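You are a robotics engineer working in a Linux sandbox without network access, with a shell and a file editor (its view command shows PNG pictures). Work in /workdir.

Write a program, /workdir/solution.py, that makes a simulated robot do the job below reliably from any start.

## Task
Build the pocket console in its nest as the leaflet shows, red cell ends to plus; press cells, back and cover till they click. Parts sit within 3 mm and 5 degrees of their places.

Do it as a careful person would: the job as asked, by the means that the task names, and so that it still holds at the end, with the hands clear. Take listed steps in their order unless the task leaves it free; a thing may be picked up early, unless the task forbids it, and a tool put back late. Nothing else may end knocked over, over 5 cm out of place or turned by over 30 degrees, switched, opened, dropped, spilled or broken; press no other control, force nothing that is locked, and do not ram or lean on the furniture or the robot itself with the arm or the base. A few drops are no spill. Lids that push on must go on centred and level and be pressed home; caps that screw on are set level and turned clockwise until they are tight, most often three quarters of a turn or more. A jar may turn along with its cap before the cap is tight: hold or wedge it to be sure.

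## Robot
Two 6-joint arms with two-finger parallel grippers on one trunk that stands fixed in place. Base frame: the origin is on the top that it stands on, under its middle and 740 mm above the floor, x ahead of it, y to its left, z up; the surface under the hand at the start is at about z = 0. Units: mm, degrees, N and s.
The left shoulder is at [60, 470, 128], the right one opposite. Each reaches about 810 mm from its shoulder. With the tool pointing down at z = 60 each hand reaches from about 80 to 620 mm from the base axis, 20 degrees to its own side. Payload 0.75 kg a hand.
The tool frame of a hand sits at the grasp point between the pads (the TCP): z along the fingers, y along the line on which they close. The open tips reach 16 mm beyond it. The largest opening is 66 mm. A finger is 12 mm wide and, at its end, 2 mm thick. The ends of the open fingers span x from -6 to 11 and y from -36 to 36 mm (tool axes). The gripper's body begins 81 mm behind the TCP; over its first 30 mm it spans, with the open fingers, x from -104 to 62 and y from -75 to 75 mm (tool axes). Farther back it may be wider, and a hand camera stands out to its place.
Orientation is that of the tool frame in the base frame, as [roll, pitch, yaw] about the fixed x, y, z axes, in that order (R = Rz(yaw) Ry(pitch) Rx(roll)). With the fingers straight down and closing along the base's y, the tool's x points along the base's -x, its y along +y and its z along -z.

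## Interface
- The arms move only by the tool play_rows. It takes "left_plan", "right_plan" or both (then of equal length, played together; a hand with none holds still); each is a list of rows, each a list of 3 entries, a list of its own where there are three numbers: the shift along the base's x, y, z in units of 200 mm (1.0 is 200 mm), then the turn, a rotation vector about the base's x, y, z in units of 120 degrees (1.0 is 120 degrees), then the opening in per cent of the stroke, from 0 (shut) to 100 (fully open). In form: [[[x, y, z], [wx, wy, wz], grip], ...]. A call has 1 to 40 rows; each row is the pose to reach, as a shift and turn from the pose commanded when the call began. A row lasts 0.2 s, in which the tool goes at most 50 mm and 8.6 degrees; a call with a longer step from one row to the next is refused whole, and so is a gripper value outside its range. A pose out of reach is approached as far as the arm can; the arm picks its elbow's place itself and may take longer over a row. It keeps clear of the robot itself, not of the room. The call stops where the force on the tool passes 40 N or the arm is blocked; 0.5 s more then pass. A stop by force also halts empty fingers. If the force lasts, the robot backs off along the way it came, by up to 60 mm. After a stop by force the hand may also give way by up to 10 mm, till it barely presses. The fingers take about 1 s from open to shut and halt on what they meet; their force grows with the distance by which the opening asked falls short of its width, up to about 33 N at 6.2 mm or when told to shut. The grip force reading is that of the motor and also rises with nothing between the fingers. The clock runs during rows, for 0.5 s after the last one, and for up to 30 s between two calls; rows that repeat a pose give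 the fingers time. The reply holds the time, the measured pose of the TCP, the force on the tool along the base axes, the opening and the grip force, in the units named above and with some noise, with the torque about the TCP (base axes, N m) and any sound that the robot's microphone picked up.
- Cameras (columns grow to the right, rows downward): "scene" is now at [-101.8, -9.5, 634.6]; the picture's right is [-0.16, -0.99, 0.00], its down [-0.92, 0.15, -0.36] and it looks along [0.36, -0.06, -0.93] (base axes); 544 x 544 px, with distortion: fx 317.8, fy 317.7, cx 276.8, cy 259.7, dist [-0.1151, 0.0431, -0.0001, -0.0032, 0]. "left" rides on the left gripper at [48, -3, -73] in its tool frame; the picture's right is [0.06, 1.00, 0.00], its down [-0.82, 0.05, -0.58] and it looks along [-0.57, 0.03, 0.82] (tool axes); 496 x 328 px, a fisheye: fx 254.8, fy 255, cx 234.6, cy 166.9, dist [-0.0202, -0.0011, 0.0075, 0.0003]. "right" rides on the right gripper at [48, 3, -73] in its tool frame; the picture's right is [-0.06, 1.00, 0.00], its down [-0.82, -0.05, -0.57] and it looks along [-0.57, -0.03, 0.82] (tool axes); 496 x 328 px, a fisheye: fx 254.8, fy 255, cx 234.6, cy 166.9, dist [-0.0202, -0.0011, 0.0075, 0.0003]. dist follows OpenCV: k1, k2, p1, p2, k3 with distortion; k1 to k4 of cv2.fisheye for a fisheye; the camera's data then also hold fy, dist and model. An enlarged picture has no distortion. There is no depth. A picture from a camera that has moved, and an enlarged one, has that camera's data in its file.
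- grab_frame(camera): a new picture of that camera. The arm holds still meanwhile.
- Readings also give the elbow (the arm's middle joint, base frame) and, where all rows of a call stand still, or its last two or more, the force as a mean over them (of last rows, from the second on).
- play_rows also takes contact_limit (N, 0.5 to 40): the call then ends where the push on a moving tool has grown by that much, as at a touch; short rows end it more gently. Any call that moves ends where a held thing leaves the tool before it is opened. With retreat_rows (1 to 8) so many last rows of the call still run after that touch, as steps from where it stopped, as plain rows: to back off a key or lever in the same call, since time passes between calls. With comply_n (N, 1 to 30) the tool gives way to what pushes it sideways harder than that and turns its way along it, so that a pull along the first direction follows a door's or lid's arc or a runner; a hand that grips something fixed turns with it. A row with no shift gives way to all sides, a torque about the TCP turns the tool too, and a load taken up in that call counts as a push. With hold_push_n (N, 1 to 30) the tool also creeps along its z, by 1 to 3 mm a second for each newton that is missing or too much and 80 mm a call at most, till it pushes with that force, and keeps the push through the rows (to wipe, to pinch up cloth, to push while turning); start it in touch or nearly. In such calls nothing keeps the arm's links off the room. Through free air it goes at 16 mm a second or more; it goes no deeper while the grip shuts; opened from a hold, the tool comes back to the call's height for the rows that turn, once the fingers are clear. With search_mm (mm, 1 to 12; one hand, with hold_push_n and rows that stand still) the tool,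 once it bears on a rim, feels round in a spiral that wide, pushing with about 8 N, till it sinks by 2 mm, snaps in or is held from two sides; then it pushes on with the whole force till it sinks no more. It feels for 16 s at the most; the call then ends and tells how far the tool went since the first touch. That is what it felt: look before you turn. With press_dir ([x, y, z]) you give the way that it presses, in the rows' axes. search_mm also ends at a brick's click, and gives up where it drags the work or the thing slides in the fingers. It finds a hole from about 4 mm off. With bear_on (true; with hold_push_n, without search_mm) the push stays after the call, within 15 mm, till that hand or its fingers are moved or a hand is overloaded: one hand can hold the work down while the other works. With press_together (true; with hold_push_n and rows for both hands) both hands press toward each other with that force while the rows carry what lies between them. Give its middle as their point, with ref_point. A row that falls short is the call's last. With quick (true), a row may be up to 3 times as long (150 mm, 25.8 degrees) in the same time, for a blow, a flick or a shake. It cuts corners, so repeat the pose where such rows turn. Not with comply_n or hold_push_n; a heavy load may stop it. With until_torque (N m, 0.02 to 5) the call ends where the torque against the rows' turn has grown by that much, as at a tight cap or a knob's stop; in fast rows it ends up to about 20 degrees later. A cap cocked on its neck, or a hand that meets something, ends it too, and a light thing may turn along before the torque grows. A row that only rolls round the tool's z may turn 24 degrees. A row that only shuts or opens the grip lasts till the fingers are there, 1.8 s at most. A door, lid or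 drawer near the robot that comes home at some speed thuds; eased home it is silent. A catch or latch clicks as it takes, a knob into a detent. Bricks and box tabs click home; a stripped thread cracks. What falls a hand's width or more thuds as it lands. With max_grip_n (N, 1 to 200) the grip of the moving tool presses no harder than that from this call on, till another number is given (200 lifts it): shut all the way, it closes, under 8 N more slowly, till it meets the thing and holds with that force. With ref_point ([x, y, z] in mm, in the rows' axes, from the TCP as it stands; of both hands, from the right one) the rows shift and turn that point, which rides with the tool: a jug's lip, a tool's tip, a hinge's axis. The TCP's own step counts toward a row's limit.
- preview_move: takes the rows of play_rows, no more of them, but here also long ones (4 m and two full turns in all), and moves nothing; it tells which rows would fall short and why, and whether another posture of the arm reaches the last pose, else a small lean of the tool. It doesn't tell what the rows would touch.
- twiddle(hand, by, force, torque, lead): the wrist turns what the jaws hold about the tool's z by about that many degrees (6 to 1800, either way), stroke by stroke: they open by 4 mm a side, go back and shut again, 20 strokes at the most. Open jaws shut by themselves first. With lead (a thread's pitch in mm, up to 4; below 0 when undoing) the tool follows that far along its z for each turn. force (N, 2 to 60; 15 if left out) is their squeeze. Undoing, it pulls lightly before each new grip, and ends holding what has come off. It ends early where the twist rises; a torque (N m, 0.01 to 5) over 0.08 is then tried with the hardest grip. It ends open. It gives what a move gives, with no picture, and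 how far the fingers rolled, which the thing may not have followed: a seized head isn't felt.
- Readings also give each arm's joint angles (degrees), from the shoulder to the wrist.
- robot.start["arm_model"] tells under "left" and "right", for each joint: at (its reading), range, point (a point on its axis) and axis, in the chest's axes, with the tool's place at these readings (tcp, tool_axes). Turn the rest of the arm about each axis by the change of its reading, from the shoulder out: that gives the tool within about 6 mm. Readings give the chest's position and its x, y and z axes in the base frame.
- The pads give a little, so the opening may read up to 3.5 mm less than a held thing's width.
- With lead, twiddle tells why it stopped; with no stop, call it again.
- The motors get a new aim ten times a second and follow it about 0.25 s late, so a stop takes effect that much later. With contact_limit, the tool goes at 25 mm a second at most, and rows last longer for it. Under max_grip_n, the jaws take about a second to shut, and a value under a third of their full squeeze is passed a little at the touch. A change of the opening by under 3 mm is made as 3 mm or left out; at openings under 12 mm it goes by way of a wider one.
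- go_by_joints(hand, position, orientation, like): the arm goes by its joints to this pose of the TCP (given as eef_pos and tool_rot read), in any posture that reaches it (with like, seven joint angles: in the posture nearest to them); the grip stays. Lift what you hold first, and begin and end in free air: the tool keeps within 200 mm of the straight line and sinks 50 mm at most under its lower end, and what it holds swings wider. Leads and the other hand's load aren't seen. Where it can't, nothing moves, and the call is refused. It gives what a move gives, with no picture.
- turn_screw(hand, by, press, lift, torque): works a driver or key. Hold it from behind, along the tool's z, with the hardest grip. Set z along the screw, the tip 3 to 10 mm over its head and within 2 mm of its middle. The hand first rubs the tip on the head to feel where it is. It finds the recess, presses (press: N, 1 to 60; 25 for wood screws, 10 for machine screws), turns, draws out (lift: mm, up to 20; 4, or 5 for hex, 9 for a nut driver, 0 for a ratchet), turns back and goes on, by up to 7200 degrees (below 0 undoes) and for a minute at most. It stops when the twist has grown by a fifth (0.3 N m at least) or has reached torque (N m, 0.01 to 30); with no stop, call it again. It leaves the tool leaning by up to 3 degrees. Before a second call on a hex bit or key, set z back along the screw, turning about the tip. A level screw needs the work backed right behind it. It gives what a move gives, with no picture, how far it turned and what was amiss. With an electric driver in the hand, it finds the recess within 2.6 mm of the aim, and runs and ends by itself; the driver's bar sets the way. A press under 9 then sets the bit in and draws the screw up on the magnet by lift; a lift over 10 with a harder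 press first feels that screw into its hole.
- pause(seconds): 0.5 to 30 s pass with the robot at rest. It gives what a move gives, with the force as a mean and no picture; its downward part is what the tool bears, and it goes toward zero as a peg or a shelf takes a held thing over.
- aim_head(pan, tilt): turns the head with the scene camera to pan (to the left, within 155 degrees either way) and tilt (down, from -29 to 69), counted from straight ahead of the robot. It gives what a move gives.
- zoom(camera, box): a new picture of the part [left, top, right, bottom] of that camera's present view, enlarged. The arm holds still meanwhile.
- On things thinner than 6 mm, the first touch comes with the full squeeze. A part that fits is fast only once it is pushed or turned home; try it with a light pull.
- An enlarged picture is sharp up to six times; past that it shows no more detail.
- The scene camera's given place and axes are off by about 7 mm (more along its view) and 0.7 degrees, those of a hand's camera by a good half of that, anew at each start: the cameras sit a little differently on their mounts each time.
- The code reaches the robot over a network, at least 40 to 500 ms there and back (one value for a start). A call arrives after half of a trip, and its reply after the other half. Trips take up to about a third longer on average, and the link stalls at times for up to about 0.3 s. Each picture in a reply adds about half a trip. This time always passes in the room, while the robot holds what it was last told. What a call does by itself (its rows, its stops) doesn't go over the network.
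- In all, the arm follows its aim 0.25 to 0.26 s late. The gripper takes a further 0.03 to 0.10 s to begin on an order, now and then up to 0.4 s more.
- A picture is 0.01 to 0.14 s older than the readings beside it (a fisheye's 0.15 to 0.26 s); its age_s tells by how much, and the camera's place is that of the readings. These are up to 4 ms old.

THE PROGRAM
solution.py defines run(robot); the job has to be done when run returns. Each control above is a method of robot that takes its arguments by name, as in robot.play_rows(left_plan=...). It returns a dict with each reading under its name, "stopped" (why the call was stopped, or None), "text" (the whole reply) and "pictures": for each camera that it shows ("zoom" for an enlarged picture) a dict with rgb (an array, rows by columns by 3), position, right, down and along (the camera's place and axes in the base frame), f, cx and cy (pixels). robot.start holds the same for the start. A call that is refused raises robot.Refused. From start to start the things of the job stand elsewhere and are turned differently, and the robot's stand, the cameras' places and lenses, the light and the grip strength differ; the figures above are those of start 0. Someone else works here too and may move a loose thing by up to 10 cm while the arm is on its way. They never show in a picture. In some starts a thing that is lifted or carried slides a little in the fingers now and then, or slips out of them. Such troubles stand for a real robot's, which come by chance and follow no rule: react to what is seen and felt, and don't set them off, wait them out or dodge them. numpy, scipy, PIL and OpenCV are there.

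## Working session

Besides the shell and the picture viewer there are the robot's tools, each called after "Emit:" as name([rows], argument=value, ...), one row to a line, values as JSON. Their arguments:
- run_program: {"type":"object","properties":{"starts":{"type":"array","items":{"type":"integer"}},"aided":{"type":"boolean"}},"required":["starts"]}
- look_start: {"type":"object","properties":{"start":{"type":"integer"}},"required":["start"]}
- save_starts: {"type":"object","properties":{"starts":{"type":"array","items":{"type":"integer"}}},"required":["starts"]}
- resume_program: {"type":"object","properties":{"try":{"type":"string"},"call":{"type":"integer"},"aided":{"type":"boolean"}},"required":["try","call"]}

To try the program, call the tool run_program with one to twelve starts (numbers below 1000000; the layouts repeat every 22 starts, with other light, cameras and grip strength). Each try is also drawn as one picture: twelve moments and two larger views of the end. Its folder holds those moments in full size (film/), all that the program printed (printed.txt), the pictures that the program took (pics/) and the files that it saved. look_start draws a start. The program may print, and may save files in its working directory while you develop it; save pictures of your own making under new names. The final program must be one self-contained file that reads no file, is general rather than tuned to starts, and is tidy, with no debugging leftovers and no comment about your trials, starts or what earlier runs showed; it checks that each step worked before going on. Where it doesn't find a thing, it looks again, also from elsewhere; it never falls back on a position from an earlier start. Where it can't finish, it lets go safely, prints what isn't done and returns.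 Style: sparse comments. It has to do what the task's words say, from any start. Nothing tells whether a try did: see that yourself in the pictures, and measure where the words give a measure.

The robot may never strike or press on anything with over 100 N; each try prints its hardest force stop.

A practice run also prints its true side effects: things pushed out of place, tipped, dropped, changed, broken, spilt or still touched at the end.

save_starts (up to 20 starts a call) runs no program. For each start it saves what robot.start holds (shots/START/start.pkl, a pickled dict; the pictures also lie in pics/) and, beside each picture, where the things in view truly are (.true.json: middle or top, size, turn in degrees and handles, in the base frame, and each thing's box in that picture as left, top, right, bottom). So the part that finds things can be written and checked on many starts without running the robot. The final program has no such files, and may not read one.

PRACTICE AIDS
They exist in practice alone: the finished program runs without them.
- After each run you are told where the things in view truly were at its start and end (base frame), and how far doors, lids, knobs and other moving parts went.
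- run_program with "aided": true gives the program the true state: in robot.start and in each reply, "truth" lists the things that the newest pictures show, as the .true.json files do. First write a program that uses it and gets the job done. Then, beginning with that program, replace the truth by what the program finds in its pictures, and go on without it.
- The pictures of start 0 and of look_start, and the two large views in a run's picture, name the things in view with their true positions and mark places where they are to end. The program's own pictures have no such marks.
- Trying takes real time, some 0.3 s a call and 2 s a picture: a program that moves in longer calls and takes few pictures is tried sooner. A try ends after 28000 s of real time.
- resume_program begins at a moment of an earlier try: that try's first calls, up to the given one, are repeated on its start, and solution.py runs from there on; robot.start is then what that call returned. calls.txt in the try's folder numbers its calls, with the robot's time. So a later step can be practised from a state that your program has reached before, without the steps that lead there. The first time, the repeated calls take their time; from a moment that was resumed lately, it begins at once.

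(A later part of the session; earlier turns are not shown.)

```bash
cd /workdir && wc -l src/*.py && cat src/a_geom.py src/b_kin.py src/c_cam.py
```

```text
   84 src/a_geom.py
   40 src/b_kin.py
   55 src/c_cam.py
  301 src/d_shape.py
   74 src/d_tint.py
  172 src/e_models.py
   46 src/e_pose.py
  393 src/f_arm.py
  270 src/g_bench.py
  106 src/h_parts.py
   95 src/i_plan.py
  223 src/j_job.py
 1859 total
import copy
from functools import lru_cache

import cv2
import numpy as np
from scipy import ndimage
from scipy.linalg import block_diag
from scipy.spatial.distance import cdist
from scipy.spatial.transform import Rotation


# ---------------------------------------------------------------- geometry

def rot(vector_deg):
    return cv2.Rodrigues(np.radians(np.asarray(vector_deg, float)))[0]


def rotvec(R):
    return np.degrees(Rotation.from_matrix(R[:3, :3]).as_rotvec())


def pose(p=(0, 0, 0), R=None):
    T = np.eye(4)
    T[:3, 3] = p
    if R is not None:
        T[:3, :3] = R
    return T


def turn(x=0.0, y=0.0, z=0.0):
    return pose(R=rot([x, y, z]))


def shift(x=0.0, y=0.0, z=0.0):
    return pose([x, y, z])


def inv(T):
    return pose(-T[:3, :3].T @ T[:3, 3], T[:3, :3].T)


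def apply(T, points):
    return np.asarray(points, float) @ T[:3, :3].T + T[:3, 3]


def unit(v):
    v = np.asarray(v, float)
    return v / np.maximum(np.linalg.norm(v, axis=-1, keepdims=True), 1e-12)


def wrap(angle, period=360.0):
    return (angle + period / 2) % period - period / 2


def heading(T):
    return np.degrees(np.arctan2(T[1, 0] - T[0, 1], T[0, 0] + T[1, 1]))


def lean(T):
    return np.degrees(np.arccos(np.clip(T[2, 2], -1, 1)))


def slant(hand):
    return 180 - lean(hand)


def between(a, b):
    axis = np.cross(a, b)
    return rot(unit(axis) * np.degrees(np.arctan2(np.linalg.norm(axis), np.dot(a, b))))


def blend(A, B, s):
    return pose(A[:3, 3] + s * (B[:3, 3] - A[:3, 3]), rot(s * rotvec(B[:3, :3] @ A[:3, :3].T)) @ A[:3, :3])


def gap(A, B):
    return np.concatenate([B[:3, 3] - A[:3, 3], rotvec(B[:3, :3] @ A[:3, :3].T)])


def nudge(T, d):
    return pose(T[:3, 3] + d[:3], rot(d[3:]) @ T[:3, :3])


DOWN = turn(y=180)


class Chain:
    """The six moving joints of one arm, in the base frame."""

    def __init__(self, model, chest):
        live = [i for i, (low, high) in enumerate(model["range"]) if high > low]
        self.live = live
        self.at = np.array(model["at"])[live]
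        self.range = np.array(model["range"])[live]
        self.point = apply(chest, np.array(model["point"])[live])
        self.axis = unit(np.array(model["axis"])[live] @ chest[:3, :3].T)
        axes = Rotation.from_matrix(np.array(model["tool_axes"]).T).as_matrix()
        self.tool = chest @ pose(model["tcp"], axes)

    def forward(self, q):
        T, points, axes = np.eye(4), [], []
        for point, axis, angle in zip(self.point, self.axis, q - self.at):
            points.append(apply(T, point))
            axes.append(T[:3, :3] @ axis)
            R = rot(axis * angle)
            T = T @ pose(point - R @ point, R)
        T = T @ self.tool
        axes = np.array(axes)
        jacobian = np.vstack([np.radians(np.cross(axes, T[:3, 3] - points)).T, axes.T])
        return T, jacobian

    def fk(self, q):
        return self.forward(q)[0]

    def ik(self, T, q):
        q = np.array(q, float)
        for _ in range(60):
            now, jacobian = self.forward(q)
            step = np.linalg.lstsq(jacobian, gap(now, T), rcond=1e-5)[0]
            size = np.abs(step).max()
            q += step * min(1.0, 15.0 / max(size, 1e-9))
            if size < 1e-4:
                break
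        return q


# ---------------------------------------------------------------- pictures

class View:
    """A picture with its lens; T is the camera's pose in the frame that is worked in."""

    def __init__(self, data):
        self.rgb = np.asarray(data["rgb"])
        self.f = np.array([data["f"], data.get("fy", data["f"])], float)
        self.c = np.array([data["cx"], data["cy"]], float)
        self.k = np.asarray(data["dist"], float) if "dist" in data else None
        self.fisheye = data.get("model") == "fisheye"
        u, _, v = np.linalg.svd(np.array([data["right"], data["down"], data["along"]], float).T)
        self.T = pose(data["position"], u @ v)
        self.size, self.slopes = np.array(self.rgb.shape[1::-1]), {}

    def pixel(self, local):
        xy = local[..., :2] / np.maximum(local[..., 2:], 1e-3)
        if self.k is not None:
            k, r2 = self.k, np.sum(xy ** 2, -1, keepdims=True) + 1e-12
            if self.fisheye:
                a = np.arctan(np.sqrt(r2))
                xy = xy / np.sqrt(r2) * a * (1 + k[0] * a ** 2 + k[1] * a ** 4 + k[2] * a ** 6 + k[3] * a ** 8)
            else:
                cross = 2 * xy[..., :1] * xy[..., 1:]
                xy = xy * (1 + k[0] * r2 + k[1] * r2 ** 2) + cross * k[[2, 3]] + (r2 + 2 * xy ** 2) * k[[3, 2]]
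        return xy * self.f + self.c

    def project(self, points):
        return self.pixel(apply(inv(self.T), points))

    def rays(self, pixels):
        xy = (np.asarray(pixels, float) - self.c) / self.f
        if self.k is not None:
            flat = xy.reshape(-1, 1, 2)
            undo = cv2.fisheye.undistortPoints if self.fisheye else cv2.undistortPoints
            xy = undo(flat, np.eye(3), self.k).reshape(xy.shape)
        return unit(np.concatenate([xy, np.ones_like(xy[..., :1])], -1)) @ self.T[:3, :3].T

    def on_level(self, pixels, z):
        d = self.rays(pixels)
        return self.T[:3, 3] + d * (z - self.T[2, 3]) / np.minimum(d[..., 2:], -1e-3)

    def inside(self, pixels, margin=0):
        return np.all((pixels >= margin) & (pixels <= self.size - 1 - margin), -1)

    def gradients(self, blur):
        """Colour gradients at a blur, evened out over enlargement and shade."""
        blur = max(blur, np.clip(self.f[0] / 900, 0.9, 2.0))
        if blur not in self.slopes:
            smooth = cv2.GaussianBlur(self.rgb.astype(np.float32), (0, 0), blur)
            gain = blur / 0.9 * np.clip(100 / (smooth.mean(2, keepdims=True) + 1), 1, 3) ** 0.5
            self.slopes[blur] = [cv2.Sobel(smooth, -1, 1 - k, k) / 8 * gain.astype(np.float32) for k in (0, 1)]
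        return self.slopes[blur]
```

```bash
cd /workdir && cat src/f_arm.py
```

```text
# ---------------------------------------------------------------- the arms

class Trouble(Exception):
    """A step did not work out."""


class Lost(Trouble):
    """A part is not where it was thought to be."""


TIP = pose([3.7, 0, 15.3], rot([0, 0.4, 0]))


def approach(hand):
    """The way in which a hand comes up to its work."""
    return hand[:3, 2] if slant(hand) > 28 else np.array([0, 0, -1.0])


class Calibration:
    """Kalman filter for the errors of the arms and the head, and for where the fixtures stand."""

    def __init__(self):
        self.x, self.P, self.slots = np.zeros(0), np.zeros((0, 0)), {}

    def enter(self, key, value, spread):
        if key not in self.slots:
            self.slots[key] = slice(len(self.x), len(self.x) + len(value))
            self.x, self.P = np.r_[self.x, value], block_diag(self.P, np.eye(len(value)))
        slot = self.slots[key]
        self.P[slot], self.P[:, slot] = 0, 0
        self.x[slot], self.P[slot, slot] = value, np.diag(np.square(spread))

    def of(self, key):
        return self.x[self.slots[key]]

    def miss(self, eye, fixture, seen, centre, x):
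        """How far the fixture's place is from where the eye saw it, and how that changes with the estimate."""
        def at(x):
            return gap(eye.posed(x[self.slots[eye]]) @ seen @ centre, fixture.posed(x[self.slots[fixture]]) @ centre)

        r, J = at(x), np.zeros((6, len(x)))
        for k in np.r_[self.slots[eye], self.slots[fixture]]:
            J[:, k] = (at(x + 0.01 * (np.arange(len(x)) == k)) - r) / 0.01
        return r, J

    def doubt(self, eye, fixture):
        J = self.miss(eye, fixture, inv(eye.T) @ fixture.T, np.eye(4), self.x)[1]
        return np.sqrt(np.trace((J @ self.P @ J.T)[:3, :3]))

    def observe(self, eye, fixture, found):
        """Takes in a fit of a fixture; what the errors do not explain becomes the eye's trim for that place."""
        seen, centre = inv(eye.T) @ found.T, shift(*apply(inv(found.T), found.centre))
        slot, x, eye.trim = self.slots[fixture], self.x, np.zeros(3)
        self.P[slot, slot] += np.diag(np.square([0.15, 0.15, 0.02, 0.05]))
        noise = 2 * found.doubt + np.diag(np.square([0.3, 0.3, 0.3, 0.12, 0.12, 0.12]))
        for _ in range(2):
            r, J = self.miss(eye, fixture, seen, centre, x)
            r = r + J @ (self.x - x)
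            S = J @ self.P @ J.T + noise
            surprise = r @ np.linalg.solve(S, r)
            gain = self.P @ J.T @ np.linalg.inv(S + noise * max(0.0, surprise / 12 - 1))
            x = self.x - gain @ r
        self.x, self.P = x, self.P - gain @ J @ self.P
        eye.trim = self.miss(eye, fixture, seen, centre, x)[0][:3]


class Eye:
    """Something that carries a camera."""

    def __init__(self, robot, name, calibration, picture):
        self.robot, self.name, self.calibration = robot, name, calibration
        self.lens, self.camera, self.trim = View(picture), np.eye(4), np.zeros(3)

    @property
    def T(self):
        return self.posed(self.calibration.of(self))

    def picture(self, point=None, radius=0.0):
        """The whole picture, or an enlarged one of a ball round a point."""
        lens = self.lens
        lens.T = self.T @ self.camera
        if point is None:
            return self.placed(View(self.robot.grab_frame(camera=self.name)["pictures"][self.name]))
        half = np.clip(radius * scale(lens, point), lens.size[0] / 12, lens.size.min() / 2 - 1)
        u, v = np.clip(lens.project(point), half, lens.size - half)
        box = [float(edge) for edge in (u - half, v - half, u + half, v + half)]
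        return self.placed(View(self.robot.zoom(camera=self.name, box=box)["pictures"]["zoom"]))


class Head(Eye):
    def __init__(self, robot, calibration):
        robot.aim_head(pan=0, tilt=68)
        super().__init__(robot, "scene", calibration, robot.grab_frame(camera="scene")["pictures"]["scene"])
        self.mount = self.lens.T
        calibration.enter(self, np.zeros(6), [7, 7, 9, 0.7, 0.7, 0.7])

    def posed(self, errors):
        return shift(*self.trim) @ nudge(self.mount, errors)

    def placed(self, view):
        view.T, view.own = self.T, []
        return view


class Play:
    """A cloud of guesses at each joint's dead band, narrowed by how the joints answer small commands."""

    BAND = np.array([0.28, 1.05, 0.5, 0.14, 0.25, 0.15])
    CREEP = np.array([0.085, 0.03, 0.1, 0.2, 0.12, 0.2])
    random = np.random.default_rng(0)

    def __init__(self, middle, turning):
        self.turning = turning
        self.middle = middle + self.scatter([0.035, 0.1, 0.07, 0.04, 0.07, 0.07], 0.13)
        self.band = self.BAND * (1 + self.scatter([0.2, 0.08, 0.15, 0.2, 0.25, 0.2], 0))

    def scatter(self, each, turned):
        noise = self.random.normal(size=(200, 9))
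        return noise[:, :6] * each + turned * noise[:, 6:] @ self.turning.T

    def motion(self, lag):
        beyond = lag[..., None, :] - self.middle
        return beyond - (1 - self.CREEP) * np.clip(beyond, -self.band, self.band)

    def learn(self, lag, moved):
        guessed = self.motion(lag) + self.scatter(0.035, 0.035)
        state = np.c_[self.middle, self.band]
        a, b = state - state.mean(0), guessed - guessed.mean(0)
        state += (moved - guessed) @ np.linalg.solve(b.T @ b, b.T @ a)
        self.middle, self.band = state[:, :6] + self.scatter(0.04, 0.045), np.maximum(state[:, 6:], 0.04)

    def best(self, lag, coupling, slopes, goal):
        """The change of the first three joints' commands that comes nearest to a goal for slopes @ motion."""
        wanted = np.linalg.solve(slopes[:3] @ coupling, goal[:3])
        mean, spread = (self.middle.mean(0) - lag)[:3] + wanted, np.diag((self.BAND[:3] + np.abs(wanted) / 2) ** 2)
        for _ in range(6):
            tries = self.random.multivariate_normal(mean, spread, 100)
            misses = self.motion(lag + tries @ coupling.T) @ slopes.T - goal
            cost = np.sum(misses.mean(1) ** 2 + 0.4 * misses.var(1), 1) + 0.1 * np.sum(tries ** 2, 1)
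            best = tries[np.argsort(cost)[:12]]
            mean, spread = best[:4].mean(0), 1.5 * np.cov(best.T)
        return best[0]


class Arm(Eye):
    """Moves one hand in the calibrated frame, making up for each joint's sag and friction."""

    FRICTION = np.array([0.2, 1.0, 0.38, 0.08, 0.12, 0.12])
    STIFFNESS = np.array([130.0, 130.0, 227.0, 78.0, 100.0, 20.0])

    def __init__(self, robot, name, calibration):
        start = robot.start
        super().__init__(robot, name, calibration, start["pictures"][name])
        chest = pose(start["chest position"], Rotation.from_matrix(np.array(start["chest axes"]).T).as_matrix())
        self.chain = Chain(start["arm_model"][name], chest)
        self.base = self.chain.point[1]
        calibration.enter(self, np.zeros(12), [0.8, 0.6, 0.4, 3, 3, 3, 0.4, 0.4, 0.6, 0.25, 0.25, 0.25])
        self.read(start)
        self.mount = inv(self.tool) @ self.lens.T
        self.camera = inv(TIP) @ self.mount
        self.command, self.opening, self.squeeze, self.load = self.tool, 66, 15.0, None
        self.play, self.lost, self.calibrated, self.clicked = None, True, False, False

    def read(self, reply):
        name = self.name
        self.tool = pose(reply[name + "_eef_pos"],
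                         Rotation.from_euler("xyz", reply[name + "_tool_rot"], degrees=True).as_matrix())
        self.q = self.chain.ik(self.tool, np.array(reply[name + "_joint angles"])[self.chain.live])
        self.width, self.reply = reply[name + "_grip_width"], reply

    def placed(self, view):
        self.tool = view.T @ inv(self.mount)
        self.q = self.chain.ik(self.tool, self.q)
        view.T, view.own = self.T @ self.camera, [(jaws(round(2 * self.width) / 2), self.T)]
        return view

    def errors(self, errors=None):
        errors = self.calibration.of(self) if errors is None else errors
        return errors[:6], TIP @ nudge(np.eye(4), errors[6:])

    def posed(self, errors=None, q=None):
        offsets, tip = self.errors(errors)
        return shift(*self.trim) @ self.chain.fk((self.q if q is None else q) + offsets) @ tip

    def solve(self, T, near=None, margin=8):
        """Joint readings that put the hand at T with the wrist unflipped, or None."""
        offsets, tip = self.errors()
        tool = shift(*-self.trim) @ T @ inv(tip)
        if near is None:
            out = tool[:3, 3] - 220 * tool[:3, 2] - self.base
            waist = self.chain.at[0] + self.chain.axis[0, 2] * wrap(np.degrees(
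                np.arctan2(out[1], out[0]) - np.arctan2(*(self.chain.point[4] - self.base)[1::-1])))
            near = np.array([waist, 0.0, 110.0, 0.0, 70.0, 0.0])
            axis = self.chain.forward(near)[1][3:, 5]
            level = between(tool[:3, 2], self.chain.fk(near)[:3, 2]) @ tool[:3, :3]
            near[5] = rotvec(level @ self.chain.fk(near)[:3, :3].T) @ axis
        q = self.chain.ik(tool, near + offsets)
        if np.abs(gap(self.chain.fk(q), tool)).max() > 0.01:
            return None
        q = wrap(q - offsets)
        within = np.all((q > self.chain.range[:, 0] + margin) & (q < self.chain.range[:, 1] - margin))
        return q if within and abs(q[3]) < 110 - 2 * margin and min(q[2], q[4]) > 6 + 2 * margin else None

    def above(self, T, height):
        """The pose that much higher, set more upright where the arm's reach asks for it."""
        upright = pose(T[:3, 3], between(T[:3, 2], [0, 0, -1.0]) @ T[:3, :3])
        poses = [shift(z=height) @ blend(T, upright, s) for s in (0, 0.3, 0.6, 1)]
        return next((P for P in poses if self.solve(P, margin=3) is not None), poses[0])

    def joints(self, T, near=None):
        q = self.solve(T, near, margin=2)
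        if q is None:
            raise Trouble(f"the {self.name} arm cannot reach {np.round(T[:3, 3])}")
        return q

    def route(self, poses, q=None):
        """Joint readings through the poses that keep the fingertips on straight lines."""
        path = [self.q if q is None else q]
        for T in poses:
            a = path[-1]
            b = self.joints(T, a if np.linalg.norm(gap(self.posed(q=a), T)[3:]) < 30 else None)
            A, B = (apply(self.chain.fk(end), TIP[:3, 3]) for end in (a, b))
            length = np.linalg.norm(B - A)
            steps = np.linspace(0, 1, 2 + int(max(length / 30, np.abs(b - a).max() / 7)))
            for s in np.r_[steps[1:-1], 0.15 * steps[-2] + 0.85]:
                q = a + s * (b - a)
                on_line = pose(A + s * (B - A), (self.chain.fk(q) @ TIP)[:3, :3])
                path.append(self.chain.ik(on_line @ inv(TIP), q))
            path.append(b)
        return path[1:]

    def batches(self, poses):
        """Cuts commanded poses into the rows of calls."""
        steps, start, last = [], self.command, self.command
        for T in poses:
            d = gap(last, T)
            n = int(max(np.linalg.norm(d[:3]) / 48, np.linalg.norm(d[3:]) / 8.4)) + 1
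            steps, last = steps + [blend(last, T, (i + 1) / n) for i in range(n)], T
        while steps:
            rows = []
            while steps and len(rows) < 40 and not (rows and np.linalg.norm(rows[-1][1]) > 1.37):
                last = steps.pop(0)
                d = gap(start, last)
                rows.append([(d[:3] / 200).tolist(), (d[3:] / 120).tolist(), self.opening / 0.66])
            start = last
            yield {self.name + "_plan": rows}, last

    def lead(self, q):
        """By how much the joints' commands exceed their readings when friction bears none of the arm's weight."""
        reach = np.linalg.norm((self.chain.fk(q)[:3, 3] - self.base)[:2])
        return np.array([0, -0.5 - 0.0017 * reach, -0.3, 0, 0.02, 0])

    def at_rest(self, q):
        return self.chain.fk(q + self.lead(q))

    def send(self, poses):
        for plan, self.command in self.batches(poses):
            self.read(self.robot.play_rows(max_grip_n=self.squeeze, **plan))
            self.clicked |= "click" in self.reply["text"].lower()
            if self.reply["stopped"]:
                self.command, self.lost, self.play = self.tool, True, None
                raise Trouble(f"the {self.name} arm was stopped: {self.reply['stopped']}")

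    def can_go(self, path):
        """Asks the robot whether its own body is in the way."""
        plan = next(self.batches([self.at_rest(q) for q in path]))[0]
        return "fall short" not in self.robot.preview_move(**plan)["text"]

    def regain(self):
        """Commands the present pose outright, in free air, so that the command is known again."""
        T = self.at_rest(self.q)
        like = np.zeros(7)
        like[self.chain.live] = self.q
        self.read(self.robot.go_by_joints(hand=self.name, position=T[:3, 3].tolist(), like=like.tolist(),
                                          orientation=Rotation.from_matrix(T[:3, :3]).as_euler("xyz", True).tolist()))
        self.command, self.lost, self.play = T, False, None

    def follow(self, path):
        """Goes along joint readings, leaning into each joint's friction on the way and easing off at the end."""
        aims, way, last = [], np.zeros(6), self.q
        for q in path:
            way = np.where(np.abs(q - last) > 0.012, np.sign(q - last), way)
            aims.append(self.chain.fk(q + self.lead(q) + way * self.FRICTION))
            last = q
        self.play = None
        self.send(aims + aims[-1:] + [self.chain.fk(last + self.lead(last) + way * self.FRICTION * [0, 0.6, 0, 0, 0, 0])])
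        if np.abs(self.q - last).max() > 4:
            self.command, self.lost = self.at_rest(self.q), True
            raise Trouble(f"the {self.name} arm fell short")

    def move(self, *poses):
        self.follow(self.route(poses))

    def slopes(self):
        """The fingertips' motion for each joint."""
        tool, J = self.chain.forward(self.q)
        J[:3] += np.radians(np.cross(J[3:].T, tool[:3, :3] @ TIP[:3, 3]).T)
        return J

    def wind(self, force):
        """How far the joints' commands must lead for the fingertips to exert a force."""
        return np.degrees(np.degrees(force @ self.slopes()[:3])) / 1000 / self.STIFFNESS

    def left(self, T):
        """The shift of the load, or of the empty fingertips, that is left till the hand is at T."""
        point = self.load.local if self.load else np.eye(4)
        return gap(self.T @ point, T @ point)[:3]

    def align(self, T, within):
        """Turns the hand like T; the robot follows turns only to some tenths of a degree."""
        for _ in range(5):
            miss = gap(self.T, T)[3:]
            if abs(miss[2]) < within and np.linalg.norm(miss[:2]) < within + 0.6:
                return
            self.play = None
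            self.send([nudge(self.command @ TIP, np.r_[np.zeros(3), miss]) @ inv(TIP)] * 2)

    def step(self, move, T, force=np.zeros(3), least=-np.inf):
        """Shifts the fingertips a little, turned like T; learns from it if they made the least share of the move."""
        before, slopes, wind = self.q, self.slopes(), self.wind(force)
        aim = self.chain.ik(self.command, before)
        rates = np.linalg.inv(self.chain.forward(aim)[1])
        self.play = self.play or Play(self.lead(before), rates[:, 3:])
        shifting = np.linalg.inv(rates[:3, :3])
        weights = np.r_[1, 1, 0.85, np.full(3, 0.1 + (self.load.shape.size / 200 if self.load else 0))]
        goal = np.r_[move, np.clip(gap(self.T, T)[3:], -1, 1)]
        change = self.play.best(aim - before - wind, rates[:, :3] @ shifting, weights[:, None] * slopes, weights * goal)
        self.send([shift(*shifting @ change) @ self.command] * 2)
        if slopes[:3] @ (self.q - before) @ move / (move @ move + 1e-6) > least:
            self.play.learn(self.chain.ik(self.command, before) - before - wind, self.q - before)

    def creep(self, T, within=(0.4, 0.7), pace=3.0, tries=14):
        """Steps to T through free air, keeping to the line of approach."""
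        axis = approach(T)
        for _ in range(tries):
            left = self.left(T)
            along, across = left @ axis, left - (left @ axis) * axis
            if np.linalg.norm(across) < within[0] and abs(along) < within[1]:
                break
            on = np.clip(0.75 * along, -pace, pace) * np.clip(2 - np.linalg.norm(across) / (within[0] + 0.6), 0, 1)
            self.step(np.clip(across, -4, 4) + on * axis, T)

    def guide(self, T, bound=0.0, pace=1.5):
        """Goes to T along the line of approach, unless something stops the hand; gives the way that is left.

        Over the last stretch, as long as bound, it lets itself be led a little to the side.
        """
        axis = approach(T) * np.sign(self.left(T) @ approach(T))
        force, along = 0.0, self.left(T) @ axis
        while along > 0.4 and force < 2.5:
            across, before = np.clip(self.left(T) - along * axis, -1.2, 1.2), along
            if along < bound:
                across *= max(0.0, 1 - 0.5 / (np.linalg.norm(across) + 1e-6))
            self.step(across + min(along + 0.1, pace) * axis, T, force * axis, 0.2)
            along = self.left(T) @ axis
            force = force + 0.7 if before - along < 0.3 else max(0.0, force - 0.4 * (before - along))
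        self.step(np.zeros(3), T, least=np.inf)
        return self.left(T) @ axis

    def push(self, force):
        """Winds the joints up so that the fingertips press straight down with so many newtons more."""
        aim, n = self.chain.ik(self.command, self.q), 2 + int(abs(force) / 4)
        self.send([self.chain.fk(aim + self.wind([0, 0, -force * (k + 1) / n])) for k in range(n)])

    def set_opening(self, width):
        width = int(np.clip(round(width), 0, 66))
        if width != self.opening:
            self.opening = width
            self.send([self.command] * 3)

    def find_fingers(self):
        """Measures how the camera sits on the hand."""
        views = []
        for width in (66, 24):
            self.set_opening(width)
            tips = [apply(self.T, [0, y, -4]) for y in ((-33, 33) if width > 30 else (0,))]
            views.append([self.picture(tip, 24) for tip in tips])
            for view in views[-1]:
                view.T = self.camera
        starts = [shift(x, y, z) for x, y, z in ((0, 0, 0), (4, 4, 0), (4, -4, 0), (-4, 4, 0), (-4, -4, 0))]
        spread = (5, 5, 5, 0.4, 0.4, 0.4)
        rough = max((fit(views[0], jaws(66), T, reach=4, spread=spread, prior=np.eye(4), count=150) for T in starts),
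                    key=lambda found: found.score)
        fits = [fit(group, jaws(width), rough.T, reach=1, spread=spread, prior=np.eye(4), centre=np.zeros(3))
                for group, width in zip(views, (66, 24))]
        if min(found.score for found in fits) < 0.6:
            raise Trouble(f"the {self.name} fingers were not made out")
        weights = [np.linalg.inv(found.doubt) for found in fits]
        mean = np.linalg.solve(sum(weights), sum(w @ gap(np.eye(4), found.T) for w, found in zip(weights, fits)))
        self.camera = inv(nudge(np.eye(4), mean)) @ self.camera
        self.set_opening(66)
```

```bash
cd /workdir && cat src/g_bench.py src/h_parts.py
```

```text
# ---------------------------------------------------------------- the things on the bench

class Fixture:
    """A tray, or the face in its nest; the calibration keeps its place."""

    def __init__(self, name, calibration, shape, under=None):
        self.name, self.calibration, self.shape, self.under = name, calibration, shape, under

    @staticmethod
    def posed(place):
        return shift(*place[:3]) @ turn(z=place[3])

    @property
    def T(self):
        return self.posed(self.calibration.of(self))


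class Part:
    """A loose part; it is on a fixture, another part or a hand, or on nothing while its place is unknown.

    It goes from its home on a tray to its seat on a base, and meets that seat's rim at the entry height.
    turns is the order of its symmetry about z, and axis the one that it is round about, if any.
    pitch is the hand's lean at which its camera sees enough of the part.
    """

    def __init__(self, name, shape, tray, home, base, seat, entry, grips, presses=(), turns=1, axis=None, pitch=0,
                 squeeze=24.0):
        self.name, self.shape, self.tray, self.base, self.seat, self.entry = name, shape, tray, base, seat, entry
        self.grips, self.presses, self.turns, self.axis = grips, presses, turns, axis
        self.pitch, self.squeeze = pitch, squeeze
        self.on, self.local = (None, None) if home is None else (tray, shift(*home))
        self.home, self.known, self.big = self.local, home is not None, shape.size > 30
        self.points = np.vstack([skin(solid, max(1.2, shape.size / 25)) for solid in shape.solids])

    @property
    def T(self):
        return self.on.T @ self.local

    @property
    def middle(self):
        return apply(self.T, self.shape.middle)

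    def put(self, on, T):
        self.on, self.local = on, inv(on.T) @ T

    def like(self, T, other):
        """Of the poses that look the same as T, the one turned most like the other."""
        if self.axis is not None:
            return pose(T[:3, 3], between(other[:3, self.axis], T[:3, self.axis]) @ other[:3, :3])
        return max((T @ turn(z=360 * k / self.turns) for k in range(self.turns)),
                   key=lambda same: np.trace(same[:3, :3].T @ other[:3, :3]))


class Grip:
    """Jaws closing to a width on a band at a height, their ends reaching past it by the bite; or from end to end."""

    def __init__(self, width, height, bite=0.0, sides=range(0, 360, 15), endwise=False, y=0.0):
        self.width, self.bite, self.sides, self.endwise, self.centre = width, bite, sides, endwise, (0, y, height)

    def hand(self, side, pitch=0.0):
        tip = turn(x=np.sign(pitch) * 90) if self.endwise else turn(y=pitch)
        return shift(*self.centre) @ turn(z=side) @ tip @ shift(z=-self.bite) @ DOWN

    def pitches(self):
        sizes = np.array([90] if self.endwise else [0, 10, 20, 32, 45, 60, 75, 90, 105, 120, 135, 150])
        return np.unique([sizes, -sizes])


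def parts_list(face, keys, boards):
    """The parts in the leaflet's order."""
    across_x, across_y = (-90, 90), (0, 180)
    key_grips = [Grip(12.6, 8.5, 1.6), Grip(12.6, 9.6, 1.4), Grip(12.6, 6.6, 1.2), Grip(11, 5.5, 1.5, endwise=True)]
    board = Part("board", board_shape(), boards, (2, 0, 14.4), face, shift(z=32), 5.2,
                 [Grip(48, 0.8, 1.8, across_x)])
    back = Part("back", back_shape(), boards, (76, 0, 4), face, shift(z=WALL), 3, [Grip(57.8, 10, 2, across_x)],
                [Grip(49, 16.6, 0, across_x), Grip(40, 16.6, 0, across_x, y=45), Grip(40, 16.6, 0, across_x, y=-45)],
                turns=2)
    return [
        Part("speaker", speaker_shape(), keys, None, face, shift(-16, 47, FLOOR), 2.6,
             [Grip(12, 6.7, 1.3), Grip(18, 2.4, 1.3), Grip(8.1, 4, 1.5, endwise=True)], axis=2),
        Part("screen", screen_shape(), keys, (52, 46, 10), face, shift(z=FLOOR), 3.8, [Grip(49.5, 4.2, 1.7, across_y)]),
        Part("teal key", round_key_shape(TEAL), keys, None, face, shift(9, 42, 16.8), 5.3, key_grips, axis=2),
        Part("orange key", round_key_shape(ORANGE), keys, None, face, shift(1, 57, 16.8), 5.3, key_grips, axis=2),
        Part("cross key", cross_key_shape(), keys, None, face, shift(-3, -50, 16.7), 5.4,
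             [Grip(25, 9.4, 1.5), Grip(25, 8.2, 1.6), Grip(11, 5.5, 1.5, endwise=True)], turns=4, pitch=-20),
        *[Part(name, shoulder_key_shape(), keys, (-50.5, home, 10), face, shift(27.55, seat, FLOOR), 9.9,
               [Grip(7.75, 6.5, 1.7, across_x), Grip(9.4, 4.7, 1.5, across_x, endwise=True)])
          for name, home, seat in (("left shoulder key", 34, 52), ("right shoulder key", -30, -52))],
        Part("oval pad", oval_pad_shape(), keys, (-2, -58, 10), face, shift(5, 49.5, 24.8) @ turn(z=28.07), 3.1,
             [Grip(14.7, 4.9, 1.4, across_x)], turns=2, squeeze=10),
        Part("round pad", round_pad_shape(), keys, (54, -60, 10), face, shift(-3, -50, 24.4), 3.3,
             [Grip(25.1, 5, 1.1)], turns=4, squeeze=10),
        board,
        *[Part(name, cell_shape(), boards, (home, -46, 14.8), board, shift(seat, 0, 7.3), 8.5,
               [Grip(10, 0, 2.0, across_x)], [Grip(14, 5, 0, across_y)], axis=1)
          for name, home, seat in (("far cell", -56, 13), ("near cell", -88, -13))],
        back,
        Part("cover", cover_shape(), boards, (-72, 46, 11.6), back, shift(z=13.1), 3.7, [Grip(46.4, 5.7, 1.3, across_x)],
             [Grip(20, 7, 0, across_x)], turns=2)]


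def vantage(point, distance, yaw, slant):
    """The hand's pose whose camera sees a point over the fingers, slant degrees from the upright."""
    T = turn(z=yaw) @ turn(y=20 - slant) @ DOWN
    seen = np.array([44, 0, -88]) + rot([0, -20, 0]) @ [0, 0, distance]
    return pose(point - T[:3, :3] @ seen, T[:3, :3])


class Bench:
    """What stands where, and how to get a hand there and look at it."""

    def __init__(self, robot):
        self.robot, self.calibration = robot, Calibration()
        self.head = Head(robot, self.calibration)
        self.left, self.right = (Arm(robot, name, self.calibration) for name in ("left", "right"))
        self.face = Fixture("face", self.calibration, face_shape(), nest_shape())
        self.keys = Fixture("key tray", self.calibration, key_tray_shape())
        self.boards = Fixture("board tray", self.calibration, board_tray_shape())
        self.fixtures, self.parts = [], parts_list(self.face, self.keys, self.boards)

    def bodies(self, *without):
        known = [part for part in self.parts if self.ground(part) is not None]
        return ([TABLE, FEET] + [(fixture.under, fixture.T) for fixture in self.fixtures if fixture.under]
                + [(thing.shape, thing.T) for thing in self.fixtures + known if thing not in without])

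    def ground(self, thing):
        """The fixture or hand that a thing rests on in the end."""
        while isinstance(thing, Part):
            thing = thing.on
        return thing if isinstance(thing, Arm) or thing in self.fixtures else None

    def nearest(self, point):
        return min(self.fixtures, key=lambda f: (f.under or f.shape).clearance(apply(inv(f.T), [point]), 400))

    def level(self, point, *without):
        """The height of what lies under a point."""
        return 200 - cast(self.bodies(*without), np.r_[point[:2], 200], np.array([[0, 0, -1.0]]))[0][0]

    def clearance(self, points, bodies, within=4.0):
        return min(shape.clearance(apply(inv(T), points), within) for shape, T in bodies)

    def room_for(self, hand, width, bodies):
        """The gap that the fingers keep; the hand's bulk must keep 8 mm more."""
        fingers, bulk = hand_points(width)
        return min(self.clearance(apply(hand, fingers), bodies),
                   self.clearance(apply(hand, bulk), bodies + [POST_AND_LEAFLET], 12) - 8)

    # ---- moving

    def travel(self, arm, T):
        """Goes to a pose over the top of whatever stands between."""
        points = np.vstack(hand_points(round(arm.width)) + ((apply(arm.load.local, arm.load.points),) if arm.load else ()))
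        a, b = arm.T[:2, 3], T[:2, 3]
        route = np.linspace(a, b, 2 + int(np.linalg.norm(b - a) / 15))
        reach, top = 45 + (arm.load.shape.size if arm.load else 0), 13.0
        for shape, P in self.bodies(arm.load)[2:]:
            near = cdist(apply(P, shape.middles)[:, :2], route).min(1) < shape.radii + reach
            top = max([top] + [apply(P, np.r_[s.low, s.high])[:, 2].max() for s, n in zip(shape.solids, near) if n])
        for more in (0, 25, 50, 90):
            ends = [arm.above(P, more + max(0.0, top + 8 - apply(P, points)[:, 2].min())) for P in (arm.T, T)]
            path = arm.route([high for high, low in zip(ends, (arm.T, T)) if high[2, 3] > low[2, 3] + 1] + [T])
            rooms = [self.room_for(arm.posed(q=q), round(arm.width), [TABLE, FEET]) for q in [arm.q] + path]
            if min(rooms) > min(rooms[0], rooms[-1], 2.0) - 1:
                break
        arm.follow(path)
        if arm.lost:
            arm.regain()

    def park(self, arm):
        T = shift(205, np.sign(arm.base[1]) * 330, 170) @ DOWN
        if np.linalg.norm(gap(arm.T, T)) > 30:
            self.travel(arm, T)

    def take_turn(self, arm):
        self.park(self.left if arm is self.right else self.right)
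        if not arm.calibrated:
            self.calibrate(arm)

    def view_from(self, arm, point, distance, yaws, slant):
        """Goes to the first of the vantages that is free and in easy reach, and tells its yaw."""
        bodies = self.bodies(arm.load)
        for further in (0, 30, 60):
            for yaw in yaws:
                T = vantage(point, distance + further, yaw, slant)
                q = arm.solve(T)
                if q is not None and self.room_for(T, round(arm.width), bodies) >= 3.9 and arm.can_go([q]):
                    self.travel(arm, T)
                    return yaw
        raise Trouble(f"the {arm.name} hand has no view of {np.round(point)}")

    # ---- fixtures

    def around(self, *without):
        bodies = self.bodies(*without)
        return lambda view: bodies + view.own

    def hunt(self, view, fixture, reach):
        """Fits a fixture that may be well off its expected place."""
        others, shape, best = self.around(fixture)(view), fixture.shape, Fit(fixture.T)
        sight, wide = unit(view.T[:3, 3] - fixture.T[:3, 3]), (20, 20, 20, 5, 5, 5)
        for depth in (0, 8, -8, 16, -16):
            T = slide(view, shape, shift(*depth * sight) @ fixture.T, others, reach, (-6, -3, 0, 3, 6))[0]
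            for span in (6, 3):
                moved = [(s, T @ inv(fixture.T) @ P) for s, P in others[2:-len(view.own) or None]]
                found = fit([view], shape, T, moved + view.own + [(TABLE[0], T)], span, wide)
                T = found.T
            best = max(best, found, key=lambda f: f.score * min(1, f.count / 60))
        return best

    def survey(self, eye, fixture, views=None, centre=None):
        """Measures a fixture, and with it the eye's own errors; tells whether it was made out."""
        views = views or [eye.picture()]
        doubt, found = self.calibration.doubt(eye, fixture), Fit(fixture.T)
        if doubt < 2:
            found = fit(views, fixture.shape, fixture.T, self.around(fixture), 1.5, (2, 2, 1.5, 1, 1, 1), centre=centre)
        if found.score < GOOD + 0.08:
            found = max(found, self.hunt(views[0], fixture, np.clip(3 * doubt, 10, 40)), key=lambda f: f.score)
        if found.score < GOOD or found.count < 40:
            return False
        if np.linalg.norm(gap(found.T, fixture.T)[:2]) > 2.5 + 4 * doubt:
            self.calibration.enter(fixture, self.calibration.of(fixture), [20, 20, 0.3, 10])
        self.calibration.observe(eye, fixture, found)
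        return True

    def overview(self, fixture):
        return self.head.picture(fixture.T[:3, 3] + [0, 0, 10], 1.15 * fixture.shape.size + 25)

    def find_fixture(self, fixture):
        """Searches the head's picture for a fixture."""
        if fixture in self.fixtures:
            self.fixtures.remove(fixture)
        group = [(shape, np.eye(4)) for shape in (fixture.shape, fixture.under) if shape]
        group += [(part.shape, part.local) for part in self.parts if part.on is fixture]
        sheet = Sheet(self.head.picture(), self.bodies(), np.array([160, 0, 10.0]), (180, 430), 3.0)
        self.fixtures.append(fixture)
        for _, point, yaw in sheet.matches(group, np.arange(-60, 61, 4)):
            self.calibration.enter(fixture, [*point[:2], 0, yaw], [12, 12, 0.7, 3])
            if self.survey(self.head, fixture, [self.overview(fixture)]):
                return
        self.fixtures.remove(fixture)
        raise Trouble(f"the {fixture.name} was not found")

    def look_round(self):
        """Lets the head check that the fixtures stand where they are thought to."""
        self.park(self.left)
        self.park(self.right)
        for fixture in (self.face, self.keys, self.boards):
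            if fixture not in self.fixtures or not self.survey(self.head, fixture, [self.overview(fixture)]):
                self.find_fixture(fixture)

    def calibrate(self, arm):
        inward, tray = -np.sign(arm.base[1]), self.keys if arm is self.right else self.boards
        self.park(arm)
        arm.find_fingers()
        for fixture, distance, yaw, slant in ((tray, 220, 0, 20), (tray, 190, 90 * inward, 40),
                                              (self.face, 180, 90 * inward, 15), (self.face, 170, 0, 30)):
            for attempt in range(3):
                self.view_from(arm, fixture.T[:3, 3], distance + 25 * attempt, yaw + np.array([0, 25, -25]), slant)
                if self.survey(arm, fixture):
                    break
                if attempt:
                    self.look_round()
            else:
                raise Trouble(f"the {arm.name} hand could not measure the {fixture.name}")
        arm.calibrated = True


GOOD = 0.62


# ---------------------------------------------------------------- finding and measuring parts

class Finder(Bench):
    def arm_for(self, point):
        return self.left if point[1] > max(self.face.T[1, 3] + 90, 40) else self.right

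    def glance(self, arm, point):
        """Checks the hand against the fixture next to a point; tells whether that was made out."""
        fixture = self.nearest(point)
        found = fit([arm.picture()], fixture.shape, fixture.T, self.around(fixture), 2.0, (2, 2, 1.5, 1, 1, 1),
                    centre=apply(inv(fixture.T), point))
        seen = found.score > GOOD - 0.1 and found.count > 40
        if seen:
            self.calibration.observe(arm, fixture, found)
        return seen

    def spots(self, view, part, middle, half, pitch, count):
        sheet = Sheet(view, self.around(part)(view), middle, (half, half), pitch)
        yaws = [0] if part.axis == 2 or part.turns == 4 else np.arange(0, 360 / part.turns, 10)
        found = sheet.matches([(part.shape, shift(*-part.shape.middle))], yaws, count)
        return [(merit, point) for merit, point, _ in found if merit > 0.1]

    def candidates(self, part, last):
        """Places where a part may be: near its last, as the head sees the bench, and as the hands do."""
        if last is not None:
            yield last
        fixtures = sorted(self.fixtures, key=lambda f: np.linalg.norm(f.T[:3, 3] - (part.tray.T[:3, 3] if last is None else last)))
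        for fixture in fixtures:
            self.look_round()
            middle = fixture.T[:3, 3] + [0, 0, 10 if fixture is not self.face else 20]
            for _, point in self.spots(self.head.picture(middle, 160), part, middle, 150, 1.2, 2):
                yield point
        for fixture in fixtures:
            for x, y in ((0, 0), (-60, -60), (60, -60), (60, 60), (-60, 60)):
                middle = fixture.T[:3, 3] + [x, y, 10]
                arm = self.arm_for(middle)
                self.take_turn(arm)
                self.view_from(arm, middle, 220, YAWS + (180 if x < 0 else 0), 20)
                for _, point in self.spots(arm.picture(), part, middle, 110, 1.0, 1):
                    yield point

    def study(self, part, point):
        """Looks at a place from several sides, and takes note of the part if it is there."""
        arm, size = self.arm_for(point), part.shape.size
        self.take_turn(arm)
        arm.set_opening(66)
        views, points, yaws = [], [], []
        for slant in (15, 50, 50):
            order = sorted(YAWS, key=lambda yaw: -min([100] + [abs(wrap(yaw - other)) for other in yaws[1:]]))
            yaws.append(self.view_from(arm, point, 100 + 2 * size, order, slant))
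            self.glance(arm, point)
            view = arm.picture(point, 2 * size + (14 if views else 30))
            seen = self.spots(view, part, point, 2 * size + (8 if views else 24), size / 14, 1)
            if seen:
                views.append(view)
                points.append(seen[0][1])
                point = meet([view.T[:3, 3] for view in views], points, point)
            elif not views:
                return False
        found = recognise(views, part, point, self.around(part))
        T = found.T
        sunk = self.clearance(apply(T, part.points), [(self.face.shape, self.face.T)]) < -1.5
        if found.score < GOOD - 0.1 or len(views) < 2 or sunk:
            return False
        if part.axis == 1:
            T = part.like(T, turn(z=np.degrees(np.arctan2(-T[0, 1], T[1, 1]))))
        part.put(self.nearest(point), self.settled(part, T))
        part.known = True
        return True

    def settled(self, part, T):
        """The pose set right on the ground, if it is nearly so."""
        middle = apply(T, part.shape.middle)
        flat = shift(*middle) @ pose(R=between(T[:3, 2], [0, 0, 1.0])) @ shift(*-middle) @ T
        height = flat[2, 3] - self.level(middle, part)
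        return shift(z=-height) @ flat if lean(T) < 3.5 and abs(height) < 0.8 else T

    def locate(self, part):
        last = part.middle if self.ground(part) is not None else None
        part.on = None
        for point in self.candidates(part, last):
            try:
                if self.study(part, point):
                    return
            except Trouble:
                continue
        raise Trouble(f"the {part.name} was not found")

    def close_up(self, arm, part):
        return arm.picture(part.middle, part.shape.size + 9) if part.shape.size < 50 else arm.picture()

    def measure(self, view, part, spread, prior=None, axes=np.eye(3)):
        """The pose of a part that is about where it is thought to be; None if it is not made out there."""
        shape, around, best = part.shape, self.around(part), Fit(part.T)
        for wide in (False, True):
            T = slide(view, shape, part.T, around(view), 5.0, (-6, 0, 6))[0] if wide else part.T
            found = fit([view], shape, T, around, 1.5, spread, part.T if prior is None else prior, axes)
            best = max(best, found, key=lambda f: f.score)
            if best.score > GOOD + 0.12:
                break
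        return part.like(best.T, part.T) if best.score > GOOD - 0.1 and best.count > 15 else None


YAWS = np.array([0, 30, -30, 60, -60, 90, -90, 120, -120, 150, -150, 180])
```

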